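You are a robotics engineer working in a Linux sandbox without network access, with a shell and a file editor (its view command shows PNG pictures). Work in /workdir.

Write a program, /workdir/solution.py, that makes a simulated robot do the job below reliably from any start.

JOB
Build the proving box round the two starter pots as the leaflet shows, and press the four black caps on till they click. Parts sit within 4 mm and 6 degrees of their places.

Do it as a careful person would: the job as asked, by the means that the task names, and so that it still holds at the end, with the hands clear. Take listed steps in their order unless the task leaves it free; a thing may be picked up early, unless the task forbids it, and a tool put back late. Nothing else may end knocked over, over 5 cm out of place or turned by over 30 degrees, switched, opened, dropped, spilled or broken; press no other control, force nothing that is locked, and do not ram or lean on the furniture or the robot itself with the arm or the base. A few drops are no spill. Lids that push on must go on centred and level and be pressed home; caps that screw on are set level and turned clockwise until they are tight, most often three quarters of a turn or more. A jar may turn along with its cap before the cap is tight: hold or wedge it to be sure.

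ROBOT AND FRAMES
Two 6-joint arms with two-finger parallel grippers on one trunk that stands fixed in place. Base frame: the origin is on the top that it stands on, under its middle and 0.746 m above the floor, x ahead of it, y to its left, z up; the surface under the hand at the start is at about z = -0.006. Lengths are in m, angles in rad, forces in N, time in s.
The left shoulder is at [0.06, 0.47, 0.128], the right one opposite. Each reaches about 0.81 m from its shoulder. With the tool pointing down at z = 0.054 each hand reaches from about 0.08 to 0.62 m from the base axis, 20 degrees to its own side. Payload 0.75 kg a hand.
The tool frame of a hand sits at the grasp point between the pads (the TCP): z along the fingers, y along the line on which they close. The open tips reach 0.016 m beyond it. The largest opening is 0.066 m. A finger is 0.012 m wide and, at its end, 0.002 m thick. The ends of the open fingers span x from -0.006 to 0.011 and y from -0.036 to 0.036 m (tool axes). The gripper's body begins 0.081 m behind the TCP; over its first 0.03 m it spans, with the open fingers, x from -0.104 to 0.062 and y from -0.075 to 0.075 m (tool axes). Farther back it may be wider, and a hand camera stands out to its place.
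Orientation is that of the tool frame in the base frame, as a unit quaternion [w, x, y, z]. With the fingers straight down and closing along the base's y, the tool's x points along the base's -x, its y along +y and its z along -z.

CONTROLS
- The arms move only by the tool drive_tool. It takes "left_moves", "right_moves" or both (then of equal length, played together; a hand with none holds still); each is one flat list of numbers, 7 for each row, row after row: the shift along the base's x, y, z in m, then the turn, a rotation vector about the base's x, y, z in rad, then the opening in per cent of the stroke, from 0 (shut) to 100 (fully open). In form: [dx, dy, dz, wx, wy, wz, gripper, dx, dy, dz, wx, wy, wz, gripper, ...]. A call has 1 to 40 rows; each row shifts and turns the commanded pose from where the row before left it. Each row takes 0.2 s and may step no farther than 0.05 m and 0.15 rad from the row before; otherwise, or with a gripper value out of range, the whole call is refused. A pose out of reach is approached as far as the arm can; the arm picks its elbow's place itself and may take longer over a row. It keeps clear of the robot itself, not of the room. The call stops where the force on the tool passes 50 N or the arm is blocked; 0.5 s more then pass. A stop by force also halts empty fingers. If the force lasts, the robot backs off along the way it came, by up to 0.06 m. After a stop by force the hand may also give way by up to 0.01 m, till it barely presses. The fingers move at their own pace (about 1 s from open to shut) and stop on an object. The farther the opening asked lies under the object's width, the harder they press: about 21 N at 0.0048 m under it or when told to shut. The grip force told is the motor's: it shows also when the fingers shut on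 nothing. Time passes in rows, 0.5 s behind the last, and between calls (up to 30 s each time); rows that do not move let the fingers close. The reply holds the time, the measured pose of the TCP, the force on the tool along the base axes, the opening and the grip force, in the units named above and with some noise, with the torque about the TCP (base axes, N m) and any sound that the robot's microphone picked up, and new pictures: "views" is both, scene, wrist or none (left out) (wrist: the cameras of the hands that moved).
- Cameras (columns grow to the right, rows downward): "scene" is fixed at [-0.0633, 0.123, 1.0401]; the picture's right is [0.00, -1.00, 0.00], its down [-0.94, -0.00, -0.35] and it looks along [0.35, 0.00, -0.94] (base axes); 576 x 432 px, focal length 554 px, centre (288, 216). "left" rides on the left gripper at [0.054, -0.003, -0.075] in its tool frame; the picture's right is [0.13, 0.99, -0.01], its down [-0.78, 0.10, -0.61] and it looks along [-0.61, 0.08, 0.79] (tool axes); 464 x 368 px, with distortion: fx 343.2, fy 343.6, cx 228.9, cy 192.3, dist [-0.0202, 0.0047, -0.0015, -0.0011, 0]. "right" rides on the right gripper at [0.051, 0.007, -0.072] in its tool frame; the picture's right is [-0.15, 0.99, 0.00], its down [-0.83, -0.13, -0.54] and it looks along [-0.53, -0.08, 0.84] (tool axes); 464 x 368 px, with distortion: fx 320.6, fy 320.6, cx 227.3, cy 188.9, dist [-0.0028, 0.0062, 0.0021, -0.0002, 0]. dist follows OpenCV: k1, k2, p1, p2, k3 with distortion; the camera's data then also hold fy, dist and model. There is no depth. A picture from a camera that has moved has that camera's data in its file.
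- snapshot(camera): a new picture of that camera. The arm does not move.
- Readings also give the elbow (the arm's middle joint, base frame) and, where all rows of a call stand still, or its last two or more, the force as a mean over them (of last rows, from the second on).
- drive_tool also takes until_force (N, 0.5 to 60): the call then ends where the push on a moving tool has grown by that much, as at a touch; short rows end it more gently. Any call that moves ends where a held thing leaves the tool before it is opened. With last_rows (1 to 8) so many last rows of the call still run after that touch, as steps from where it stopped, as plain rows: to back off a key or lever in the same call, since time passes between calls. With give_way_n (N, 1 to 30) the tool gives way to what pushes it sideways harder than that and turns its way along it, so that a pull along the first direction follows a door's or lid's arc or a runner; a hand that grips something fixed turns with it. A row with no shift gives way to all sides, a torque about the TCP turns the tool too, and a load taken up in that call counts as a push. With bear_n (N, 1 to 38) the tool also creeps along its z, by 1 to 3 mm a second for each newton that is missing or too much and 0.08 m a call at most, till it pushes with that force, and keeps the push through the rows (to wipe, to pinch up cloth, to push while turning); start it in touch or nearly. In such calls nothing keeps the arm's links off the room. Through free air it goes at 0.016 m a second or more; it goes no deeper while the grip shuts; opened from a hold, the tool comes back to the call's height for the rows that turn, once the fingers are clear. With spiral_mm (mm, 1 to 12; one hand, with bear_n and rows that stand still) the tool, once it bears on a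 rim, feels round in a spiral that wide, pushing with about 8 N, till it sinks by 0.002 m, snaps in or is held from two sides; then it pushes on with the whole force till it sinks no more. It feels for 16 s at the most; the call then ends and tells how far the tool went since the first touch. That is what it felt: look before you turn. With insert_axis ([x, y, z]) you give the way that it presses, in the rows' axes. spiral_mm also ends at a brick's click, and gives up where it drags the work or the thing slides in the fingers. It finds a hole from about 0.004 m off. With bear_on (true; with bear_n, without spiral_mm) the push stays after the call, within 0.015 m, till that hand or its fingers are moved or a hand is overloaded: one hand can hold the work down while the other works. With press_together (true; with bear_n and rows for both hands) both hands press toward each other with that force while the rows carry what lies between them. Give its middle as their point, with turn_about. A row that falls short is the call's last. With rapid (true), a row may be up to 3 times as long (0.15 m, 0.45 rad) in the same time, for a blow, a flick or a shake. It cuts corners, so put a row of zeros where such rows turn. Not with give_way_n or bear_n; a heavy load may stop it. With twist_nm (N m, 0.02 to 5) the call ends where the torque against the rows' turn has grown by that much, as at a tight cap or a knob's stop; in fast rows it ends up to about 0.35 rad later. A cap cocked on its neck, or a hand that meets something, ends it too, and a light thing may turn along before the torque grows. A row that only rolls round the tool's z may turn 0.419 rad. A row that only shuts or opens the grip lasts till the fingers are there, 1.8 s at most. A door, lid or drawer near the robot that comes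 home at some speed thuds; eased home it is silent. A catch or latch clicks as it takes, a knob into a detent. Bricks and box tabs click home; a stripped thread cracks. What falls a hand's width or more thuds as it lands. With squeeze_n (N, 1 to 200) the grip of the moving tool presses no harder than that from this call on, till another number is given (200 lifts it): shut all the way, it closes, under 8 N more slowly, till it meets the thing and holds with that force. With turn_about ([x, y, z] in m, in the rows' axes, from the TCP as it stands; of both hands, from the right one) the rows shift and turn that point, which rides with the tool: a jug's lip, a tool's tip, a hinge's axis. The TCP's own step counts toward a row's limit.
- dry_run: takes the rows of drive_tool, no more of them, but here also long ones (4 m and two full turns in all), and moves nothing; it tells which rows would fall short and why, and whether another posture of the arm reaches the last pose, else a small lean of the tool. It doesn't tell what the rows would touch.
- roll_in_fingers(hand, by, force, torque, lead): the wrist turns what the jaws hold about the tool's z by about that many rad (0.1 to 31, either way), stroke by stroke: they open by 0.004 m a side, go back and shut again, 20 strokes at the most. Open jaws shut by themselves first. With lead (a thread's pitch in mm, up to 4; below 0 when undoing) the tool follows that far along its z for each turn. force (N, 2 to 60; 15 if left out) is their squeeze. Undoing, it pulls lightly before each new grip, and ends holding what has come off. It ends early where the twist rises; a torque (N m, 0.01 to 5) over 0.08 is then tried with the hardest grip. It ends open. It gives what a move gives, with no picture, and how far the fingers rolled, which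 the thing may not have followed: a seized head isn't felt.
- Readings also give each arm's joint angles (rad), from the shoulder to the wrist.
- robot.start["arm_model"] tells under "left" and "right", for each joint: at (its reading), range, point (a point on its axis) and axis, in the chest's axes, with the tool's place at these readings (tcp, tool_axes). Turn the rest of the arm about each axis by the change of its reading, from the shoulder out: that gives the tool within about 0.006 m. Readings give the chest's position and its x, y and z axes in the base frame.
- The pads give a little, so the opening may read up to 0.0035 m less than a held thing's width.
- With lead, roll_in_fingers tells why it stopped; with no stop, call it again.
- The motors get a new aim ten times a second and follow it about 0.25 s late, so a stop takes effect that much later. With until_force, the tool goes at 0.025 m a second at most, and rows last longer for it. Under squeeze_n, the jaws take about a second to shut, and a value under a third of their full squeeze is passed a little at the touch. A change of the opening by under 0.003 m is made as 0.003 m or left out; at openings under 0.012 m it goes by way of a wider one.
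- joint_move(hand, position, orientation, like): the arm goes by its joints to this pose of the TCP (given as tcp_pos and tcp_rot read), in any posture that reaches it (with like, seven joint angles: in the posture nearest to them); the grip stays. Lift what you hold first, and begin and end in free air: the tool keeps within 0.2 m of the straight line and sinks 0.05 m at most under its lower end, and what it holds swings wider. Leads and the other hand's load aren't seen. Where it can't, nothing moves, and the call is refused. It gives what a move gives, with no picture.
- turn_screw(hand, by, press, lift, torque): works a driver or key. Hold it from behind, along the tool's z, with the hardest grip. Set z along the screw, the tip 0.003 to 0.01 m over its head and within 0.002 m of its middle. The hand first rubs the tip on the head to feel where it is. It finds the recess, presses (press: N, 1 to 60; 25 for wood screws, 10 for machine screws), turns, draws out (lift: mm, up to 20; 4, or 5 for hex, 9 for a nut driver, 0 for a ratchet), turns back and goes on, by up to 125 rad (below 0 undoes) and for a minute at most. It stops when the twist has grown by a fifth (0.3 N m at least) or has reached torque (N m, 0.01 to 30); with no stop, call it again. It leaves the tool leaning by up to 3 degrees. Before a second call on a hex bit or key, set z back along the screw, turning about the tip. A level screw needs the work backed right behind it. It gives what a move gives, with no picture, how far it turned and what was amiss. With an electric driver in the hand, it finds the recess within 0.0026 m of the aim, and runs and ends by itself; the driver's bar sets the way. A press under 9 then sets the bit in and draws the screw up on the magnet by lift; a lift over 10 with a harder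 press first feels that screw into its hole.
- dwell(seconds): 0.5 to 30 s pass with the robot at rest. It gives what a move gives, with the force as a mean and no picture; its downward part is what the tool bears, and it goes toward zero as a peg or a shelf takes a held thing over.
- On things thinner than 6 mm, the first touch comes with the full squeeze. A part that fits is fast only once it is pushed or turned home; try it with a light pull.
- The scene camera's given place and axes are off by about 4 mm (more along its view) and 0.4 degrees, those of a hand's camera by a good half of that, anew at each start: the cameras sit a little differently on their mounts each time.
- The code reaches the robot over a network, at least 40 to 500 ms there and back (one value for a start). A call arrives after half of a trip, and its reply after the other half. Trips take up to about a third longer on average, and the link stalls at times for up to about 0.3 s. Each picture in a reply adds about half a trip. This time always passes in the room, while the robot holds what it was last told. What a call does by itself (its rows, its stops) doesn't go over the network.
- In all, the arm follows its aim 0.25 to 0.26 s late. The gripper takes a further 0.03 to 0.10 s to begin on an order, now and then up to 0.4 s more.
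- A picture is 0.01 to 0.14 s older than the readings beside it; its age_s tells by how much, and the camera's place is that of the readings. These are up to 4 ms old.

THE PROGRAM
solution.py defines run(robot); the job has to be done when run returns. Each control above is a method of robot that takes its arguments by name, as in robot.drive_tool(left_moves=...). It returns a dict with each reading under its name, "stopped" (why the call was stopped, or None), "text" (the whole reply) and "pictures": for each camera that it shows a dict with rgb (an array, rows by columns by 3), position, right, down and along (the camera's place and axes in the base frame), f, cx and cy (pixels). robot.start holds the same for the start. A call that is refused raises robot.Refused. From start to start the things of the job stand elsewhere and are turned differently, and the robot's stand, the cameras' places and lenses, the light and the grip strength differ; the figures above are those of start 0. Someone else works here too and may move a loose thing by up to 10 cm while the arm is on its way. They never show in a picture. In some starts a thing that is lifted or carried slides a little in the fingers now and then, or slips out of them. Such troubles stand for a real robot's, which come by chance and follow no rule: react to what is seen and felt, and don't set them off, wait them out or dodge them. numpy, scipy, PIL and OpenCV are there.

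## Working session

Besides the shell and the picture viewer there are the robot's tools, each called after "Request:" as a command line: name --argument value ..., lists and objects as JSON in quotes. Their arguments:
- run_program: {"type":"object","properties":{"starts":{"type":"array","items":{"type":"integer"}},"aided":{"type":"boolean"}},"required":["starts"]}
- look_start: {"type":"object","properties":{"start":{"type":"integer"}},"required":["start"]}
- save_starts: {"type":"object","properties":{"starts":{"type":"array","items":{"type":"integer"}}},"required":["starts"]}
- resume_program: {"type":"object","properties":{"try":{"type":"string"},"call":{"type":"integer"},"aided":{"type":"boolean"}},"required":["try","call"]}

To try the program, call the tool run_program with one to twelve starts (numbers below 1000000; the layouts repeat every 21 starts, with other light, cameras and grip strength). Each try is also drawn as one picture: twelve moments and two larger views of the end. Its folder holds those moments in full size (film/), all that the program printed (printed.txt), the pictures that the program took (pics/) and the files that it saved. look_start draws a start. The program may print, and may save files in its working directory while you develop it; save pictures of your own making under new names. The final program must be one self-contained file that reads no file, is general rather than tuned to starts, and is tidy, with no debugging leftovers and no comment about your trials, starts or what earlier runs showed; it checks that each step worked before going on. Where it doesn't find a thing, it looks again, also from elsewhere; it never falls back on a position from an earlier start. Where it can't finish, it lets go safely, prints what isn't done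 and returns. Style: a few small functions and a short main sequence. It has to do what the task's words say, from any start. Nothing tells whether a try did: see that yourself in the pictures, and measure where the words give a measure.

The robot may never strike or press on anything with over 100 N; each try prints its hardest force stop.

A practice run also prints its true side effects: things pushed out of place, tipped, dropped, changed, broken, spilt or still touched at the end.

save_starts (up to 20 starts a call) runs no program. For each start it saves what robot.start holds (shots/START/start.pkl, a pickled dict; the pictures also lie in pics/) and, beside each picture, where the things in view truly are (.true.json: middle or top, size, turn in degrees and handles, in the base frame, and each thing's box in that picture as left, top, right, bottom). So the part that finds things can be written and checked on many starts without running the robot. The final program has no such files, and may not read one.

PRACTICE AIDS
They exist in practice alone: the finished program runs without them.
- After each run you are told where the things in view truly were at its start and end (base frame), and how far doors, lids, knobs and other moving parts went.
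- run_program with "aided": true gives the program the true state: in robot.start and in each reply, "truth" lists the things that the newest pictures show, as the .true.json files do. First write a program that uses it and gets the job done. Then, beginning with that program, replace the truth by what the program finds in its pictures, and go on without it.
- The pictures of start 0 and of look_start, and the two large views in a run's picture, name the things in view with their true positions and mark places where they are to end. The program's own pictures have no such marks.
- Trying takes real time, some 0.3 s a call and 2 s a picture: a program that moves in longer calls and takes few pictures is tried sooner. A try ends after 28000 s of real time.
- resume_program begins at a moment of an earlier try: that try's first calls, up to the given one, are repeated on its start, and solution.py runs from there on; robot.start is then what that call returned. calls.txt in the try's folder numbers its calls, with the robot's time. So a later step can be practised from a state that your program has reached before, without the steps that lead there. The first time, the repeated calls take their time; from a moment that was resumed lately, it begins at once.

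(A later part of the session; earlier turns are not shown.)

```bash
cd /workdir && wc -l src/*.py solution.py && df -h . | tail -1 && ls runs | tail -20
```

```text
   159 src/a_math.py
   198 src/b_shapes.py
   187 src/c_world.py
   255 src/d_vision.py
   206 src/e_arm.py
   156 src/f_plan.py
   129 src/h_parts.py
    85 src/i_moves.py
   251 src/j_handle.py
   287 src/k_find.py
    48 src/kin.py
    96 src/l_survey.py
    91 src/m_job.py
   101 src/z_dev.py
    32 src/z_run1.py
     7 src/z_run2.py
  2201 solution.py
  4489 total
/dev/vda        252G  3.0G   79G   4% /
009_start0
010_start0
011_start0
011_start1
011_start2
011_start7
013_start0
013_start10
013_start12
013_start13
013_start16
013_start18
013_start5
013_start7
014_start0
014_start1
014_start13
014_start2
014_start3
014_start7
```

```bash
cd /workdir && cat src/a_math.py src/b_shapes.py src/c_world.py
```

```text
"""Builds the proving box round the two starter pots with two soft arms.

Every part has a model made of convex pieces. The edges of these models are fitted to the
pictures, and one Kalman filter holds the parts' poses together with the errors of the arms
and cameras. One hand carries a part while the camera of the other one watches it.
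"""
import os

os.environ.setdefault("OPENBLAS_NUM_THREADS", "1")

import contextlib
import copy
import functools
import itertools
import math
from types import SimpleNamespace

import cv2
import numpy as np
from scipy.ndimage import distance_transform_edt, map_coordinates
from scipy.optimize import linear_sum_assignment
from scipy.spatial import ConvexHull, cKDTree
from scipy.spatial.transform import Rotation
from scipy.special import ndtr

cv2.setNumThreads(1)

MM = 0.001
DEG = math.pi / 180
EX, EY, EZ = np.eye(3)
RANDOM = np.random.default_rng(0)
norm = np.linalg.norm


class Trouble(Exception):
    """A step did not work."""


# ---------------------------------------------------------------- geometry

def unit(vectors):
    return vectors / (norm(vectors, axis=-1, keepdims=True) + 1e-12)


def rot(vector):
    return cv2.Rodrigues(np.asarray(vector, float))[0]


def rotvec(matrix):
    return Rotation.from_matrix(matrix[:3, :3]).as_rotvec()


def frame(position=(0, 0, 0), axes=None):
    pose = np.eye(4)
    pose[:3, 3] = position
    if axes is not None:
        pose[:3, :3] = axes
    return pose


def turn(vector):
    return frame(axes=rot(vector))


def inverse(pose):
    return frame(-pose[:3, 3] @ pose[:3, :3], pose[:3, :3].T)


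def apply(pose, points):
    return np.asarray(points) @ pose[:3, :3].T + pose[:3, 3]


def difference(goal, pose):
    """The shift and the turn, along and about the base axes, that lead from pose to goal."""
    return np.r_[goal[:3, 3] - pose[:3, 3], rotvec(goal[:3, :3] @ pose[:3, :3].T)]


def stepped(pose, step):
    return frame(pose[:3, 3] + step[:3], rot(step[3:]) @ pose[:3, :3])


def raised(pose, height):
    return frame(height * EZ) @ pose


def backed(pose, distance):
    return pose @ frame(-distance * EZ)


def heading(pose):
    return math.atan2(pose[1, 0], pose[0, 0])


def adjoint(pose):
    x, y, z = pose[:3, 3]
    matrix = np.zeros((6, 6))
    matrix[:3, :3] = matrix[3:, 3:] = pose[:3, :3]
    matrix[:3, 3:] = np.array([[0, -z, y], [z, 0, -x], [-y, x, 0]]) @ pose[:3, :3]
    return matrix


# ---------------------------------------------------------------- kinematics

UPPER_ARM, FOREARM, HAND = np.array([0.0595, 0, 0.3]), 0.3, 0.1998
JOINT_AXES = (2, 1, 1, 2, 1, 2)
JOINT_PLACES = ((0, 0, 0), (0, 0, 0), UPPER_ARM, (0, 0, FOREARM), (0, 0, 0), (0, 0, 0))
DOWN = np.diag([-1.0, 1.0, -1.0])


def joint_frames(shoulder, angles):
    """The frames of the six joints and, last, of the tool."""
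    pose, frames = frame(shoulder), []
    for (x, y, z), axis, angle in zip(JOINT_PLACES, JOINT_AXES, angles):
        c, s = math.cos(angle), math.sin(angle)
        if axis == 2:
            pose = pose @ [[c, -s, 0, x], [s, c, 0, y], [0, 0, 1, z], [0, 0, 0, 1]]
        else:
            pose = pose @ [[c, 0, s, x], [0, 1, 0, y], [-s, 0, c, z], [0, 0, 0, 1]]
        frames.append(pose)
    return frames + [pose @ frame(HAND * EZ)]


def tool_pose(shoulder, angles):
    return joint_frames(shoulder, angles)[-1]


def jacobian(shoulder, angles, point=(0, 0, 0)):
    frames = joint_frames(shoulder, angles)
    axes = np.array([pose[:3, axis] for pose, axis in zip(frames, JOINT_AXES)])
    levers = point - np.array([pose[:3, 3] for pose in frames[:6]])
    return np.hstack([np.cross(axes, levers), axes]).T


def joint_angles(shoulder, pose):
    """The elbow-up posture that puts the tool at pose, or None."""
    x, y, z = pose[:3, 3] - HAND * pose[:3, 2] - shoulder
    upper, crook = math.hypot(*UPPER_ARM), math.atan2(UPPER_ARM[0], UPPER_ARM[2])
    cosine = (x * x + y * y + z * z - upper ** 2 - FOREARM ** 2) / (2 * upper * FOREARM)
    if abs(cosine) > 1:
        return None
    bend, waist = math.acos(cosine), math.atan2(y, x)
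    pitch = math.atan2(math.hypot(x, y), z) - math.atan2(FOREARM * math.sin(bend), upper + FOREARM * cosine)
    wrist = (rot(EZ * waist) @ rot(EY * (pitch + bend))).T @ pose[:3, :3]
    return np.array([waist, pitch - crook, bend + crook, math.atan2(wrist[1, 2], wrist[0, 2]),
                     math.atan2(math.hypot(wrist[0, 2], wrist[1, 2]), wrist[2, 2]),
                     math.atan2(wrist[2, 1], -wrist[2, 0])])


def gravity_torques(shoulder, angles):
    """Roughly what the arm's own weight puts on each joint."""
    frames = joint_frames(shoulder, angles)
    masses = ((1, (0.02, 0, 0.22), 0.8), (2, (0, 0, 0.19), 0.73), (5, (-0.01, 0, 0.09), 0.87))
    torques = np.zeros(6)
    for link, middle, mass in masses:
        for joint in range(link + 1):
            lever = apply(frames[link], middle) - frames[joint][:3, 3]
            axis = frames[joint][:3, JOINT_AXES[joint]]
            torques[joint] += 9.81 * mass * (lever[0] * axis[1] - lever[1] * axis[0])
    return torques


# ---------------------------------------------------------------- shapes

# Log brightness, red less green and green less blue of each material, and how much they vary.
MATERIALS = {
    "unknown": ((-0.6, 0.05, 0.1), (1.5, 0.6, 0.6)),
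    "table": ((-0.33, 0.14, 0.3), (0.22, 0.07, 0.13)),
    "mat": ((-0.7, -0.13, -0.075), (0.2, 0.035, 0.03)),
    "holder": ((-0.9, -0.13, -0.075), (0.25, 0.04, 0.035)),
    "black": ((-1.15, -0.01, -0.04), (0.25, 0.05, 0.04)),
    "hole": ((-1.5, 0.18, 0.15), (0.35, 0.13, 0.17)),
    "walnut": ((-0.93, 0.3, 0.11), (0.25, 0.09, 0.09)),
    "beech": ((-0.48, 0.26, 0.34), (0.24, 0.08, 0.14)),
    "groove": ((-1.1, 0.25, 0.22), (0.3, 0.1, 0.14)),
    "white": ((-0.05, 0.01, 0.01), (0.2, 0.04, 0.05)),
    "steel": ((-0.35, 0.04, 0.06), (0.35, 0.07, 0.11)),
    "green": ((-0.72, -0.29, 0.13), (0.2, 0.08, 0.06)),
    "red": ((-0.62, 0.92, 0.02), (0.2, 0.2, 0.26)),
    "blue": ((-0.58, -0.36, -0.37), (0.18, 0.14, 0.09)),
    "jar": ((-0.55, 0.12, 0.12), (0.25, 0.12, 0.14)),
    "glass": ((-0.5, -0.23, -0.085), (0.18, 0.03, 0.03)),
    "glass before table": ((-0.25, 0, 0.2), (0.15, 0.04, 0.06)),
    "cap": ((-1.05, 0.02, 0.02), (0.28, 0.05, 0.09)),
}
MATERIAL = {name: number for number, name in enumerate(MATERIALS)}
COLOURS, COLOUR_SPREADS = np.array(list(MATERIALS.values())).transpose(1, 0, 2)


def piece(corners, material, face=None, sharp=True, margin=1.5):
    """A convex piece (mm). Only sharp pieces lend their edges; with face, only that face's."""
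    return SimpleNamespace(corners=np.array(corners, float) * MM, material=MATERIAL[material],
                           face=face, sharp=sharp, margin=margin * MM)


def span(middle, half):
    return middle - half, middle + half


def block(x, y, z, material, **options):
    ranges = [span(0, side) if np.isscalar(side) else side for side in (x, y, z)]
    return piece(list(itertools.product(*ranges)), material, **options)


def drum(radius, z, material, at=(0, 0), **options):
    radii = np.broadcast_to(radius, len(z))
    sides = 12 if max(radii) < 6 else 20 if max(radii) < 20 else 28
    angles = np.arange(sides) * 2 * math.pi / sides
    radii = radii * (1 + 3.3 / sides ** 2)
    corners = [(at[0] + r * math.cos(a), at[1] + r * math.sin(a), h) for r, h in zip(radii, z) for a in angles]
    return piece(corners, material, **options)


def hull_faces(corners):
    """The planes of a convex piece, and its edges as (end, end, plane, plane)."""
    hull = ConvexHull(corners)
    normals = hull.equations[:, :3]
    firsts, face_of = np.unique((normals @ normals.T > 1 - 1e-7).argmax(1), return_inverse=True)
    edges = [(*corners[np.intersect1d(hull.simplices[a], hull.simplices[b])], face_of[a], face_of[b])
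             for a, others in enumerate(hull.neighbors) for b in others if face_of[a] < face_of[b]]
    return hull.equations[firsts], edges


def surface_points(pieces, spacing):
    points = []
    for item in pieces:
        for triangle in item.corners[ConvexHull(item.corners).simplices]:
            count = int(2 * norm(np.ptp(triangle, axis=0)) / spacing) + 1
            a, b = np.triu_indices(count + 1)
            points.append(np.c_[a, b - a, count - b] / count @ triangle)
    points = np.vstack([item.corners for item in pieces] + points)
    return points[np.unique(np.round(points / spacing) @ (1, 1e3, 1e6), return_index=True)[1]]


class Shape:
    """Convex pieces, the main one first, with points spread along their edges and a cloud over their faces."""

    def __init__(self, *pieces, grain=4, thin=False):
        self.pieces, self.cloud, self.thin = pieces, surface_points(pieces, grain * MM), thin
        planes, rows = [], []
        for number, item in enumerate(pieces):
            faces, edges = hull_faces(item.corners)
            for start, end, a, b in edges if item.sharp else ():
                if item.face is None or max(faces[[a, b], :3] @ item.face) > 0.999:
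                    rows += self.edge_rows(start, end, item.margin, len(planes) + a, len(planes) + b, len(rows))
            planes += [(*face, number) for face in faces]
        self.planes, self.owner = np.array(planes)[:, :4], np.array(planes)[:, 4].astype(int)
        self.firsts = np.searchsorted(self.owner, np.arange(len(pieces)))
        self.materials = np.array([item.material for item in pieces])
        rows = np.array(rows).reshape(-1, 9)
        self.points, self.strides = rows[:, :3], rows[:, 3:6]
        self.faces, self.lines = rows[:, 6:8].astype(int), rows[:, 8].astype(int)
        self.corners = np.vstack([item.corners for item in pieces])
        self.low, self.high = self.corners.min(0), self.corners.max(0)
        self.middle, self.radius = pieces[0].corners.mean(0), norm(self.high - self.low) / 2

    @staticmethod
    def edge_rows(start, end, margin, face_a, face_b, line):
        length = norm(end - start)
        used = max(length - 2 * margin, min(length, 3 * MM))
        count = int(np.clip(round(used / (3.5 * MM)), 1, 24))
        stride = unit(end - start) * used / count
        return [(*((start + end) / 2 + stride * (k - (count - 1) / 2)), *stride, face_a, face_b, line)
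                for k in range(count)]

    def contour(self, eye):
        """The numbers of the points on the outlines and creases that face the eye."""
        grazing = 0.12 * self.thin * norm(eye - self.middle)
        front, normals = (self.planes @ np.append(eye, 1) > grazing)[self.faces], self.planes[self.faces, :3]
        crease = front.all(1) & ((normals[:, 0] * normals[:, 1]).sum(1) < 0.5)
        return np.flatnonzero(crease | (front[:, 0] != front[:, 1]))

    def cast(self, eye, rays):
        """How far each ray goes till it meets the shape, and the plane that it meets."""
        reach, met = np.full(len(rays), np.inf), np.zeros(len(rays), int)
        slabs = (np.stack([self.low, self.high]) - eye)[:, None] / (rays + 1e-12)
        near = np.flatnonzero(np.maximum(slabs.min(0).max(1), 0) <= slabs.max(0).min(1))
        if len(near):
            rates = (self.planes[:, :3] @ rays[near].T + 1e-12).astype(np.float32)
            times = -(self.planes @ np.append(eye, 1)).astype(np.float32)[:, None] / rates
            entries, exits = np.where(rates < 0, times, -np.inf), np.where(rates < 0, np.inf, times)
            for first, last in zip(self.firsts, [*self.firsts[1:], len(self.planes)]):
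                entry = entries[first:last].max(0)
                hit = (entry > 0) & (entry <= exits[first:last].min(0)) & (entry < reach[near])
                reach[near[hit]], met[near[hit]] = entry[hit], first + entries[first:last, hit].argmax(0)
        return reach, met


def fence(x, y, width, z, material, **options):
    """Four walls with these outer half sizes."""
    return [block(*sides, z, material, **options) for sign in (-1, 1)
            for sides in ((x, span(sign * (y - width / 2), width / 2)), (span(sign * (x - width / 2), width / 2), y))]


def top_mark(x, y, height, material):
    return block(x, y, (height - 0.2, height + 0.05), material, face=EZ)


def round_hole(radius, height, at):
    return drum(radius, (height - 0.2, height + 0.05), "hole", at, face=EZ)


def pot_shape(colour):
    return Shape(drum(26.2, (49, 61.3), colour), drum(25, (0, 49), "jar"), top_mark(20.2, 7.8, 61.3, "white"))


def sheet_shape(half, material):
    outline = ((half - 2, 0), (half, 2), (half, 95), (half - 2, 97))
    corners = [(side * x, y, z) for side in (-1, 1) for y in (-1.5, 1.5) for x, z in outline]
    return Shape(piece(corners, material, margin=3), thin=True)


def finger_shape(side):
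    blade = [(8, 0, 17), (-2, 0, 17), (8, 1.2, 17), (-2, 1.2, 17),
             (24.6, 8.5, -66), (-30, 8.2, -66), (26.7, 32, -66), (-30, 32, -66)]
    root = [(16, 8, -30), (16, 30, -30), (24, 4, -50), (27, 13, -46), (27, 42, -46),
            (27, 42, -66), (-30, 42, -66), (-30, 9, -66)]
    return Shape(piece(np.array(blade) * (1, side, 1), "black"),
                 piece(np.array(root) * (1, side, 1), "black", sharp=False), grain=7)


def limb_shape(*boxes, grain):
    return Shape(*[block(*box, "black", sharp=False) for box in boxes], grain=grain)


CORNERS = ((-85, -50), (85, -50), (85, 50), (-85, 50))
BOARD, TENON, POST_TOP, PIN_TOP, LID_TOP, SHELF_TOP, MAT_TOP = 30, 16, 113.7, 133, 8, 22.6, 10
RING, VENT = 38, (0, 30)

BASE = Shape(block(110, 75, (0, BOARD), "walnut", face=EZ, margin=4),
             *fence(54.2, 30.2, 3.4, (BOARD, 34.6), "white", face=EZ, margin=5),
             *fence(72.2, 39.2, 3.4, (BOARD, 34.6), "white", face=EZ, margin=5),
             *[top_mark(span(x, 6.15), span(y, 6.15), BOARD, "hole") for x, y in CORNERS])
DISH = Shape(block(49.8, 26, (0, 15.5), "steel", face=EZ, margin=7))
SHELF = Shape(block(68, 35, (SHELF_TOP - 5, SHELF_TOP), "beech", face=EZ), block(4.8, 21.5, (SHELF_TOP, 49), "beech"),
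              *[block(span(x, 5), 35, (0, SHELF_TOP - 5), "beech") for x in (-63, 63)],
              *[top_mark(span(x, 15.8), span(y, 2.7), SHELF_TOP, "hole") for x in (-RING, RING) for y in (-12, 0, 12)])
RYE, WHEAT = pot_shape("red"), pot_shape("blue")
POST = Shape(block(9.95, 9.95, (TENON, POST_TOP), "beech"), block(5.6, 5.6, (0, TENON), "beech"),
             drum((4, 4, 2.1), (POST_TOP, 128, PIN_TOP), "steel"),
             block((9.8, 10), 2.65, (TENON, POST_TOP), "groove", face=EX),
             block(2.65, (9.8, 10), (TENON, POST_TOP), "groove", face=EY),
             top_mark((5.1, 10), 2.65, POST_TOP, "groove"), top_mark(2.65, (5.1, 10), POST_TOP, "groove"))
PANEL, PANE = sheet_shape(44.3, "green"), sheet_shape(79.3, "glass")
LID = Shape(block(100, 64.9, (0, LID_TOP), "beech"), block(29.4, span(-16, 6.1), (LID_TOP, 33.6), "walnut", margin=3),
            *[round_hole(4.5, LID_TOP, corner) for corner in CORNERS], round_hole(2.9, LID_TOP, VENT))
CAP = Shape(drum((9.9, 9.9, 8), (0, 15, 16.5), "cap"))
THERMOMETER = Shape(drum(15.8, (42, 56), "steel"), drum((0.7, 2, 2), (0, 4, 42), "steel"))

TUBE = Shape(drum(7, (0, 31), "holder"), round_hole(3, 31, (0, 0)))
LEAFLET = Shape(piece([(x, y + back, z) for x in (-209, 209) for y, z in ((0, 2), (135, 265)) for back in (0, 2)],
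                      "white", margin=5), grain=8)

FINGERS = {side: finger_shape(side) for side in (-1, 1)}
GRIPPER = limb_shape((32, 75, (-112, -66)), (32, 38, (-200, -112)), ((32, 64), 22, (-105, -64)),
                     ((-106, -32), 24, (-150, -81)), grain=15)
LIMBS = {1: limb_shape((22, 24, (0, 250)), ((-25, 80), 50, (250, 330)), grain=30),
         2: limb_shape((30, 45, (-30, 90)), (22, 24, (90, 200)), (30, 45, (200, 325)), grain=25), 6: GRIPPER}


# ---------------------------------------------------------------- what is known, and how well

class Numbers:
    """Some uncertain numbers that take up a slot of the filter's state."""

    def __init__(self, world, value, spread):
        self.world, self.value = world, np.array(value, float)
        size = len(world.covariance)
        self.slot = slice(size, size + len(spread))
        world.covariance = np.pad(world.covariance, (0, len(spread)))
        world.unknowns.append(self)
        self.loosen(spread)

    def loosen(self, spread, axes=None):
        root = np.diag(spread) if axes is None else axes @ np.diag(spread)
        self.world.covariance[self.slot, self.slot] += root @ root.T

    def derive(self, rows):
        """From now on the errors of these numbers are rows times the state's errors."""
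        covariance = self.world.covariance
        covariance[self.slot] = rows @ covariance
        covariance[:, self.slot] = covariance @ rows.T

    def rows(self):
        return np.eye(len(self.world.covariance))[self.slot]

    def nudged(self, value, step):
        return value + step


class Link(Numbers):
    """An uncertain rigid offset."""

    def __init__(self, world, pose=np.eye(4), spread=np.zeros(6)):
        super().__init__(world, pose, spread)

    def nudged(self, value, step):
        return value @ frame(step[:3], rot(step[3:]))

    def extend(self, pose, motion):
        pose = pose @ self.value
        if motion is not None:
            motion[:, self.slot] += adjoint(pose)
        return pose


class Offset:
    """A rigid offset that is known."""

    def __init__(self, pose):
        self.value = pose

    def extend(self, pose, motion):
        return pose @ self.value


class Posture:
    """An arm's joint readings; each joint is off by a constant and sags under its load."""

    def __init__(self, shoulder, errors, readings):
        self.shoulder, self.errors, self.readings = shoulder, errors, readings
        self.effect = np.hstack([np.eye(6), np.diag(gravity_torques(shoulder, readings))])
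        self.basis = self.tool = self.rates = None

    @property
    def angles(self):
        return self.readings + self.effect @ self.errors.value

    def extend(self, pose, motion):
        if self.basis is not self.errors.value:
            self.basis, self.tool = self.errors.value, tool_pose(self.shoulder, self.angles)
            self.rates = jacobian(self.shoulder, self.angles) @ self.effect
        if motion is not None:
            motion[:, self.errors.slot] += self.rates
        return self.tool


class Body:
    """Something whose pose is the end of a chain of postures, links and offsets."""

    def __init__(self, world, chain, shape=None, sized=False):
        self.world, self.chain, self.shape, self.sized = world, chain, shape, sized

    def locate(self, motion=None):
        pose = np.eye(4)
        for item in self.chain:
            pose = item.extend(pose, motion)
        return pose

    pose = property(locate)

    @property
    def scale(self):
        return self.world.scale if self.sized else 1.0

    @property
    def middle(self):
        return apply(self.pose, self.shape.middle * self.scale)

    def motion(self):
        """How the body moves (a twist in the base frame) with each number of the state."""
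        motion = np.zeros((6, len(self.world.covariance)))
        self.locate(motion)
        return motion

    def loosen(self, shift, twist, about=None):
        """Adds doubt (mm, degrees) along and about the axes of a frame: by default level, at the origin."""
        about = frame(self.pose[:3, 3]) if about is None else about
        spread = np.r_[np.broadcast_to(shift, 3) * MM, np.broadcast_to(twist, 3) * DEG]
        self.chain[-1].loosen(spread, adjoint(inverse(self.pose) @ about))

    def put(self, pose, parent):
        """Says that the body is at pose and moves with parent."""
        link = self.chain[-1]
        self.chain, link.value = parent.chain + [link], inverse(parent.pose) @ pose
        link.derive(0 * link.rows())

    def attach(self, parent):
        """Lets the body move with parent from now on; what is known of it stays."""
        pose, link = self.pose, self.chain[-1]
        link.derive(adjoint(inverse(pose)) @ (self.motion() - parent.motion()))
        self.chain, link.value = parent.chain + [link], inverse(parent.pose) @ pose

    def cloud(self):
        return apply(self.pose, self.shape.cloud * self.scale)

    def frozen(self):
        return SimpleNamespace(body=self, shape=self.shape, pose=self.pose, scale=self.scale)


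CELL = 0.015
CELLS = np.moveaxis(np.mgrid[:60, :113, :23], 0, -1) * CELL + (-0.09, -0.84, 0.03)


def room_round(free):
    """How far the free room reaches round each cell. Over the arms' feet and high over the table it is always free."""
    x, y, z = np.moveaxis(CELLS, -1, 0)
    own = (abs(y) < 0.59) & ((abs(y) > 0.35) & (x < 0.19) | (z > 0.28) & (x < 0.52))
    return distance_transform_edt(free | own, CELL) - CELL / 2


class World:
    """The state of the Kalman filter and the bodies that are known to be there."""

    def __init__(self):
        self.covariance, self.unknowns = np.zeros((0, 0)), []
        self.size = Numbers(self, [1.0], [0.05])
        self.table = Body(self, [Link(self, frame(-5 * MM * EZ), (0, 0, 6 * MM, 0.0005, 0.0005, 0))])
        self.bodies, self.arms, self.room = [], [], room_round(False)
        self.lost, self.clicks = None, 0

    @property
    def scale(self):
        return self.size.value[0]

    def lose(self, body, reason):
        """Forgets a body but for the place where it was last, and gives the trouble to raise."""
        self.bodies, self.lost = [other for other in self.bodies if other is not body], body.middle * (1, 1, 0)
        return Trouble(reason)

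    def remember(self):
        return [item.value for item in self.unknowns], self.covariance.copy()

    def recall(self, memory, step=None):
        values, covariance = memory
        self.covariance = covariance.copy()
        for item, value in zip(self.unknowns, values):
            item.value = value if step is None else item.nudged(value, step[item.slot])


def cast(solids, eye, rays):
    """What rays from eye meet first among frozen bodies."""
    hit = SimpleNamespace(reach=np.full(len(rays), np.inf), solid=np.full(len(rays), -1),
                          piece=np.full(len(rays), -1), material=np.zeros(len(rays), int),
                          normal=np.tile(EZ, (len(rays), 1)))
    for number, solid in enumerate(solids):
        shape, axes = solid.shape, solid.pose[:3, :3]
        reach, plane = shape.cast((eye - solid.pose[:3, 3]) @ axes / solid.scale, rays @ axes / solid.scale)
        nearer = np.flatnonzero(reach < hit.reach)
        if len(nearer):
            plane = plane[nearer]
            hit.reach[nearer], hit.solid[nearer], hit.piece[nearer] = reach[nearer], number, shape.owner[plane]
            hit.material[nearer] = shape.materials[shape.owner[plane]]
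            hit.normal[nearer] = shape.planes[plane, :3] @ axes.T
    return hit
```

```bash
cd /workdir && cat src/e_arm.py src/f_plan.py
```

```text
# ---------------------------------------------------------------- the arms

SLACK = np.array([0.3 * MM] * 3 + [0.0015] * 3)
PLAY = np.array([5.2, 4.6, 4.5, 3, 3, 5]) / 1000
JUMP = np.array([4, 6, 5.5, 6, 7, 8]) / 1000
STIFFNESS = np.array([43, 225, 215, 78, 48, 10.4])
LOWEST = np.array([-2.0, -1.2, 0.5, -2.0, 0.25, -2.95])
HIGHEST = np.array([2.0, 1.17, 2.7, 2.0, 2.12, 2.95])
STROKE, ALOFT = 0.066, 0.33
PINCH, TIP = np.array([[3, 0, 10], [3, 0, 17]]) * MM


class ArmModel:
    """Where an arm, its fingers and its camera truly are."""

    def __init__(self, world, name, start):
        self.world, self.name = world, name
        model = start["arm_model"][name]
        self.shoulder = np.add(model["point"][1], (0, 0, start["chest position"][2]))
        sign = np.sign(model["axis"][0][2])
        self.signs = np.array([sign, 1, 1, sign, 1, sign])
        self.errors = Numbers(world, np.zeros(12), [0.015, 0.015, 0.025, 0.04, 0.03, 0.03] + [0.003] * 3 + [0.01] * 3)
        self.posture = Posture(self.shoulder, self.errors, self.readings(start))
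        self.slack = Link(world, spread=SLACK)
        self.hand = Body(world, [self, self.slack])
        mount = inverse(tool_pose(self.shoulder, self.posture.readings)) @ camera_pose(start["pictures"][name])
        self.mount = Link(world, mount, [2 * MM, 2 * MM, 3 * MM] + [0.005] * 3)
        self.read(start)
        world.arms.append(self)

    def extend(self, pose, motion):
        return self.posture.extend(pose, motion)

    def readings(self, reply):
        """The joint angles, refined by the tool's position, which is told more finely."""
        angles = np.delete(reply[self.name + "_joint angles"], 2) * self.signs
        position = tool_pose(self.shoulder, angles)[:3, 3]
        rates = jacobian(self.shoulder, angles, position)[:3]
        return angles + rates.T @ np.linalg.solve(rates @ rates.T + 0.01 * np.eye(3),
                                                  reply[self.name + "_tcp_pos"] - position)

    def read(self, reply):
        readings = self.readings(reply)
        kept = math.exp(-norm(readings - self.posture.readings) / 0.5)
        self.world.covariance[self.slack.slot] *= kept
        self.world.covariance[:, self.slack.slot] *= kept
        self.slack.value = stepped(frame(), kept * difference(self.slack.value, frame()))
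        self.slack.loosen(SLACK * math.sqrt(1 - kept ** 2))
        self.posture = Posture(self.shoulder, self.errors, readings)
        self.gap = reply[self.name + "_finger_gap"]
        frames = joint_frames(self.shoulder, self.posture.angles)
        self.limbs = [Body(self.world, [Offset(frames[joint])], shape) for joint, shape in LIMBS.items()]
        self.limbs += self.fingers_at(self.posture, self.slack)

    def fingers_at(self, *chain):
        return [Body(self.world, [*chain, Offset(frame(side * self.gap / 2 * EY))], shape)
                for side, shape in FINGERS.items()]

    def as_read(self, angles):
        readings = angles + self.posture.readings - self.posture.angles
        return readings + angles - Posture(self.shoulder, self.errors, readings).angles

    def solve(self, pose):
        """The true joint angles for a pose of the tool, or None where it is out of comfortable reach."""
        angles = joint_angles(self.shoulder, pose)
        return angles if angles is not None and (LOWEST < angles).all() and (angles < HIGHEST).all() else None

    def view_of(self, picture, lasting=False):
        """The picture as a view. A lasting view stays valid when the arm has moved on."""
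        slack = self.slack
        if lasting:
            slack = Link(self.world, self.slack.value)
            slack.derive(self.slack.rows())
        self.view = View(self, slack, picture)
        return self.view


class Arm(ArmModel):
    """Drives an arm whose joints sag, trail their aims, and move in small jumps."""

    def __init__(self, robot, world, name):
        super().__init__(world, name, robot.start)
        self.robot, self.held, self.opening = robot, None, STROKE
        self.aim = tool_pose(self.shoulder, self.aim_for(self.posture.readings))
        self.view_of(robot.start["pictures"][name])
        self.intent = []
        self.home = self.solve(frame((0.3, 0.95 * self.shoulder[1], ALOFT), DOWN))

    @property
    def other(self):
        return next(arm for arm in self.world.arms if arm is not self)

    def aim_for(self, readings, ways=0):
        """The aim under which joints that go these ways (-1 to 1) come to rest at these readings."""
        torques = gravity_torques(self.shoulder, readings)
        return readings + (PLAY + 0.0008 * abs(torques)) * ways - 0.0026 * torques

    def look(self, lasting=False):
        return self.view_of(self.send([], views="wrist")["pictures"][self.name], lasting)

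    def send(self, aims, **options):
        """Leads the aim through these joint angles, a row or more for each."""
        rows, percent = [], 100 * self.opening / STROKE
        for pose in (tool_pose(self.shoulder, angles) for angles in aims):
            step = difference(pose, self.aim)
            count = 1 + int(max(norm(step[:3]) / 0.049, norm(step[3:]) / 0.149))
            rows += [[*(step / count).tolist(), percent]] * count
            self.aim = pose
        rows.append([0, 0, 0, 0, 0, 0, percent])
        for first in range(0, len(rows), 40):
            reply = self.robot.drive_tool(**{self.name + "_moves": sum(rows[first:first + 40], [])}, **options)
            self.heed(reply)
        return reply

    def heed(self, reply):
        for arm in self.world.arms:
            arm.read(reply)
        sounds = str(reply.get("heard"))
        self.world.clicks += sounds.count("snap") + sounds.count("click") - sounds.count("pop")
        slipped = self.held and self.gap < 0.7 * MM
        if slipped or reply["stopped"] or "out of reach" in reply["text"]:
            self.aim = tool_pose(self.shoulder, self.aim_for(self.posture.readings))
            if slipped:
                part, self.held = self.held, None
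                raise self.world.lose(part, "it slipped out of the fingers")
            raise Trouble(f"the {self.name} arm was stopped: {reply['stopped'] or 'out of reach'}")

    def follow(self, path, free=True):
        """Goes through true joint angles. In free air, where the joints end tells where the aim truly is."""
        before = last = self.posture.readings
        ways, aims = np.zeros(6), []
        for goal in map(self.as_read, path):
            ways, last = np.clip(ways + (goal - last) / 0.0015, -1, 1), goal
            aims.append(self.aim_for(goal, ways))
        self.send(aims)
        if free:
            now = self.posture.readings
            possible = np.clip(aims[-1], self.aim_for(now, -1.3), self.aim_for(now, 1.3))
            likely = np.where((abs(ways) > 0.9) & (abs(now - before) > 0.001), self.aim_for(now, ways), possible)
            self.aim = tool_pose(self.shoulder, aims[-1] + np.clip(0.4 * (likely - aims[-1]), -0.02, 0.02))

    def glide(self, goal, pace=12 * MM, free=True):
        """Moves the hand along a straight line, slowing down at the end."""
        start, unslack = self.hand.pose, inverse(self.slack.value)
        step = difference(goal, start)
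        length = max(norm(step[:3]), 0.15 * norm(step[3:]))
        path = [joint_angles(self.shoulder, stepped(start, share * step) @ unslack) for share in eased(length / pace)]
        if any(angles is None for angles in path):
            raise Trouble("out of reach")
        self.follow(path, free)

    def settle_at(self, goal, point, tolerances, height=0.0, tries=4, yaw=0.0):
        """Corrects the hand till a point of it is where a dip by height would bring it to goal.

        The tolerances hold along and about the base axes turned by yaw.
        """
        scales = np.kron(np.eye(2), rot(-EZ * yaw)) / tolerances[:, None]
        for _ in range(tries):
            pose, angles = self.hand.pose @ frame(point), self.posture.angles
            rates, weights = jacobian(self.shoulder, angles, pose[:3, 3]), np.eye(6)
            weights[:, 2] = -rates[:, 1] / rates[2, 1]
            error = scales @ (weights @ difference(goal @ frame(point), pose) - (0, 0, height, 0, 0, 0))
            if norm(error) < 1:
                break
            self.follow([angles + surest_step(scales @ weights @ rates, error)])

    def dip(self, depth, point):
        """Lowers a point of the hand by the shoulder alone, so that the other joints stay put."""
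        angles = self.posture.angles
        step = -depth / jacobian(self.shoulder, angles, apply(self.hand.pose, point))[2, 1] * np.eye(6)[1]
        self.follow([angles + share * step for share in eased(depth / (5 * MM))], free=False)

    def bear(self, hardest):
        """Lets the fingertips push straight down, harder and harder till a click is heard, and eases off again."""
        tip, clicks = apply(self.hand.pose, TIP), self.world.clicks
        rest, rates = self.aim_for(self.posture.readings), jacobian(self.shoulder, self.posture.angles, tip)
        for force in np.arange(3, hardest + 1, 3):
            push = -force * rates[2] / STIFFNESS
            self.send([rest + push])
            if self.world.clicks != clicks:
                break
            drift = (apply(self.hand.pose, TIP) - tip)[:2]
            rest = rest - 0.5 * np.linalg.solve(rates, np.r_[drift, 0, 0, 0, 0])
        self.send([rest + 0.6 * push, rest + 0.3 * push, self.aim_for(self.posture.readings)])

    def open_to(self, opening):
        self.opening = min(opening, STROKE)
        self.send([])


def surest_step(rates, error):
    """The step that mends an error best, given that each joint that moves adds an error of its own."""
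    choices = []
    for used in list(itertools.product((0, 1), repeat=6))[1:]:
        step = np.linalg.solve((rates * used).T @ (rates * used) + 100 * np.eye(6), error @ rates * used)
        scatter = used * (0.002 ** 2 + 0.5 * np.maximum(JUMP - abs(step), 0) ** 2)
        choices.append((norm(rates @ step - error) ** 2 + (rates ** 2 @ scatter).sum(), step))
    return min(choices, key=lambda choice: choice[0])[1]


def eased(rows):
    """Shares of a way that takes so many rows at full pace, with a soft start and end."""
    count = 1 + int(1.5 * rows + min(2 * rows, 1.5))
    return (1 - np.cos(np.pi * np.arange(1, count + 1) / count)) / 2


# ---------------------------------------------------------------- finding ways and viewpoints

POLE = 0.035  # The room taken by the scene camera's pole, which rises from the origin and leans back.


def arm_cloud(arm, angles, gap):
    """Points all over an arm in some posture, and the room that each of them should have."""
    frames = joint_frames(arm.shoulder, angles)
    fingers = np.vstack([shape.cloud + side * gap / 2 * EY for side, shape in FINGERS.items()])
    limbs = np.vstack([apply(frames[joint], shape.cloud) for joint, shape in LIMBS.items()])
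    wanted = np.r_[4 * MM - 0.1 * fingers[:, 2], np.minimum(0.11 * norm(limbs - frames[6][:3, 3], axis=1), 30 * MM)]
    return np.vstack([apply(frames[6], fingers), limbs]), wanted


class Room:
    """All that an arm and what it holds must keep off."""

    def __init__(self, arm, ignore=None):
        world, other = arm.world, arm.other
        postures = [other.home] if ignore else [other.posture.angles, *other.intent]
        clouds = [body.cloud() for body in world.bodies if body not in (ignore, arm.held)]
        self.arm, self.floor = arm, world.table.pose[2, 3]
        self.things = cKDTree(np.vstack(clouds + [-EZ]), balanced_tree=False)
        self.other = cKDTree(np.vstack([arm_cloud(other, angles, other.gap)[0] for angles in postures]))
        self.load = np.zeros((0, 3)) if ignore or not arm.held else apply(inverse(arm.hand.pose), arm.held.cloud()[::3])

    def crowding(self, angles, gap, extra=0.0):
        """0 where the arm has all the room it wants, 1 where it touches something. Clutter may be a mere guess."""
        points, wanted = arm_cloud(self.arm, angles, gap)
        points = np.vstack([points, apply(tool_pose(self.arm.shoulder, angles), self.load)])
        wanted = np.r_[wanted, np.full(len(self.load), 5 * MM)] + extra
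        room = np.minimum.reduce([self.things.query(points, distance_upper_bound=0.035 + extra)[0] - MM,
                                  self.other.query(points, distance_upper_bound=0.06 + extra)[0] - 0.025,
                                  0.7 * (points[:, 2] - self.floor) + 2 * MM,
                                  np.hypot(np.maximum(points[:, 0], 0), points[:, 1]) - POLE])
        off_clutter = map_coordinates(self.arm.world.room, (points - CELLS[0, 0, 0]).T / CELL, order=1, mode="nearest")
        intrusion = np.maximum(1 - off_clutter / wanted, 0).sum()
        return max(1 - (room / wanted).min(), 0.7 * intrusion / (intrusion + 3))


def joint_path(arm, corners):
    """Rows that lead through these postures."""
    corners = np.array(corners)
    lengths = [max(norm(step[:3] * (0.5, 0.45, 0.35)) / 0.045, norm(difference(*poses)[3:]) / 0.13, abs(step).max() / 0.2)
               for step, poses in zip(np.diff(corners, axis=0),
                                      itertools.pairwise(tool_pose(arm.shoulder, angles) for angles in corners))]
    marks = np.r_[0, np.cumsum(lengths)] + 1e-9 * np.arange(len(corners))
    return np.array([np.interp(eased(marks[-1]) * marks[-1], marks, column) for column in corners.T]).T


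def lifted(arm, angles, height, inward):
    """The posture with the wrist higher up and nearer to the shoulder."""
    pose = raised(tool_pose(arm.shoulder, angles), height)
    for pull in np.arange(inward, inward + 0.2, 0.02):
        above = joint_angles(arm.shoulder, frame(-pull * rot(EZ * angles[0])[:, 0]) @ pose)
        if above is not None and above[2] > LOWEST[2]:
            above[3:] += np.round((angles - above)[3:] / (2 * np.pi)) * 2 * np.pi
            return np.clip(above, LOWEST, HIGHEST)
    return angles


def path_crowding(room, path, limit):
    places = np.array([tool_pose(room.arm.shoulder, angles)[:3, 3] for angles in path])
    from_ends = np.minimum(norm(places - places[0], axis=1), norm(places - places[-1], axis=1))
    worst = 0.0
    for angles, distance in zip(path, from_ends):
        if worst < limit and distance > 5 * MM:
            worst = max(worst, room.crowding(angles, max(room.arm.gap, room.arm.opening), min(0.3 * distance, 20 * MM)))
    return worst


def clear_way(arm, goal, tries):
    """The lowest clear way to a posture, or None."""
    room, start = Room(arm), arm.posture.angles
    rise = tool_pose(arm.shoulder, goal)[2, 3] - arm.hand.pose[2, 3]
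    best, least = None, 0.75
    for attempt in range(tries):
        height = min(0.03 * attempt, RANDOM.uniform(0.1, 0.25))
        inward = RANDOM.uniform(0, 0.15, 2) * (attempt > 4) * (RANDOM.random(2) < 0.6)
        over = [lifted(arm, start, max(height + min(rise, 0), 0) + max(rise, 0), inward[0]),
                lifted(arm, goal, max(height - max(rise, 0), 0) - min(rise, 0), inward[1])]
        path = joint_path(arm, [start, *over, goal])
        crowding = path_crowding(room, path, least)
        if crowding < least:
            best, least = path, crowding
        if least <= 0.015 * attempt:
            break
    return best


def reach_any(arm, goals):
    """Takes the empty hand to the first of a few postures to which there is a clear way."""
    arm.opening = STROKE
    for goal in itertools.islice(goals, 6):
        path = clear_way(arm, goal, 20)
        if path is not None:
            arm.follow(path)
            return True
    return False


def travel(arm, goal):
    path = None if goal is None else clear_way(arm, goal, 80)
    if path is None:
        raise Trouble(f"no clear way for the {arm.name} arm")
    arm.follow(path)


def park(arm):
    arm.intent = []
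    if abs(arm.home - arm.posture.angles).max() > 0.1:
        travel(arm, arm.home)


def viewpoints(arm, focus, distances, slopes, tries=600):
    """Clear postures from which the hand's camera has focus before it, beyond the fingertips."""
    room, sight = Room(arm), unit(np.array([-0.6, 0, 0.8]))
    for _ in range(tries):
        axes = (rot(EZ * RANDOM.uniform(0, 2 * np.pi)) @ rot(EY * RANDOM.uniform(*slopes) * DEG)
                @ rot(EZ * RANDOM.uniform(0, 2 * np.pi)) @ DOWN @ rot(EY * math.asin(0.6)))
        angles = arm.solve(frame(focus - axes @ (sight * RANDOM.uniform(*distances) + arm.mount.value[:3, 3]), axes))
        if angles is not None and abs(angles[3]) < 1.4 and room.crowding(angles, STROKE, 15 * MM) == 0:
            yield angles


def doubt(part, seat, view=None):
    """How far off the part's feet may lie against what they go into, once the view has been used."""
    world, rows, guides = part.world, [], [guide.part for guide, _ in seat.guides] or [seat.ground]
    for point in apply(part.pose, part.feet):
        motion = part.motion() - min(guides, key=lambda body: norm(body.pose[:3, 3] - point)).motion()
        rows.append((motion[:3] + np.cross(motion[3:].T, point).T) * [[1], [1], [0.3]])
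    rows = np.vstack(rows)
    variance = np.einsum("ij,ij", rows @ world.covariance, rows)
    if view:
        modes = free_modes([view], [part, *seat.landmarks])
        precision = np.eye(modes.shape[1])
        for _, edges in expected_edges([view], [part, *seat.landmarks], modes):
            precision += edges.rates.T * edges.precision @ edges.rates
        rows = rows @ modes
        variance -= np.einsum("ij,ij", rows - rows @ np.linalg.inv(precision), rows)
    return math.sqrt(max(variance, 0) / len(part.feet))


def watch(arm, part, seat):
    """Takes the arm to where its camera tells most about the part's place against the seat."""
    def promise(angles):
        view, posture = copy.copy(arm.view), Posture(arm.shoulder, arm.errors, arm.as_read(angles))
        view.chain = [posture, arm.slack, arm.mount]
        view.robot = arm.fingers_at(posture) + arm.other.limbs
        return doubt(part, seat, view) * (1 + 0.03 * norm(angles - arm.posture.angles))

    focus = (part.middle + part.pose[:3, 3]) / 2
    return any(reach_any(arm, sorted(itertools.islice(viewpoints(arm, focus, distances, (15, 80)), 25), key=promise))
               for distances in ((0.17, 0.3), (0.3, 0.5)))
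```

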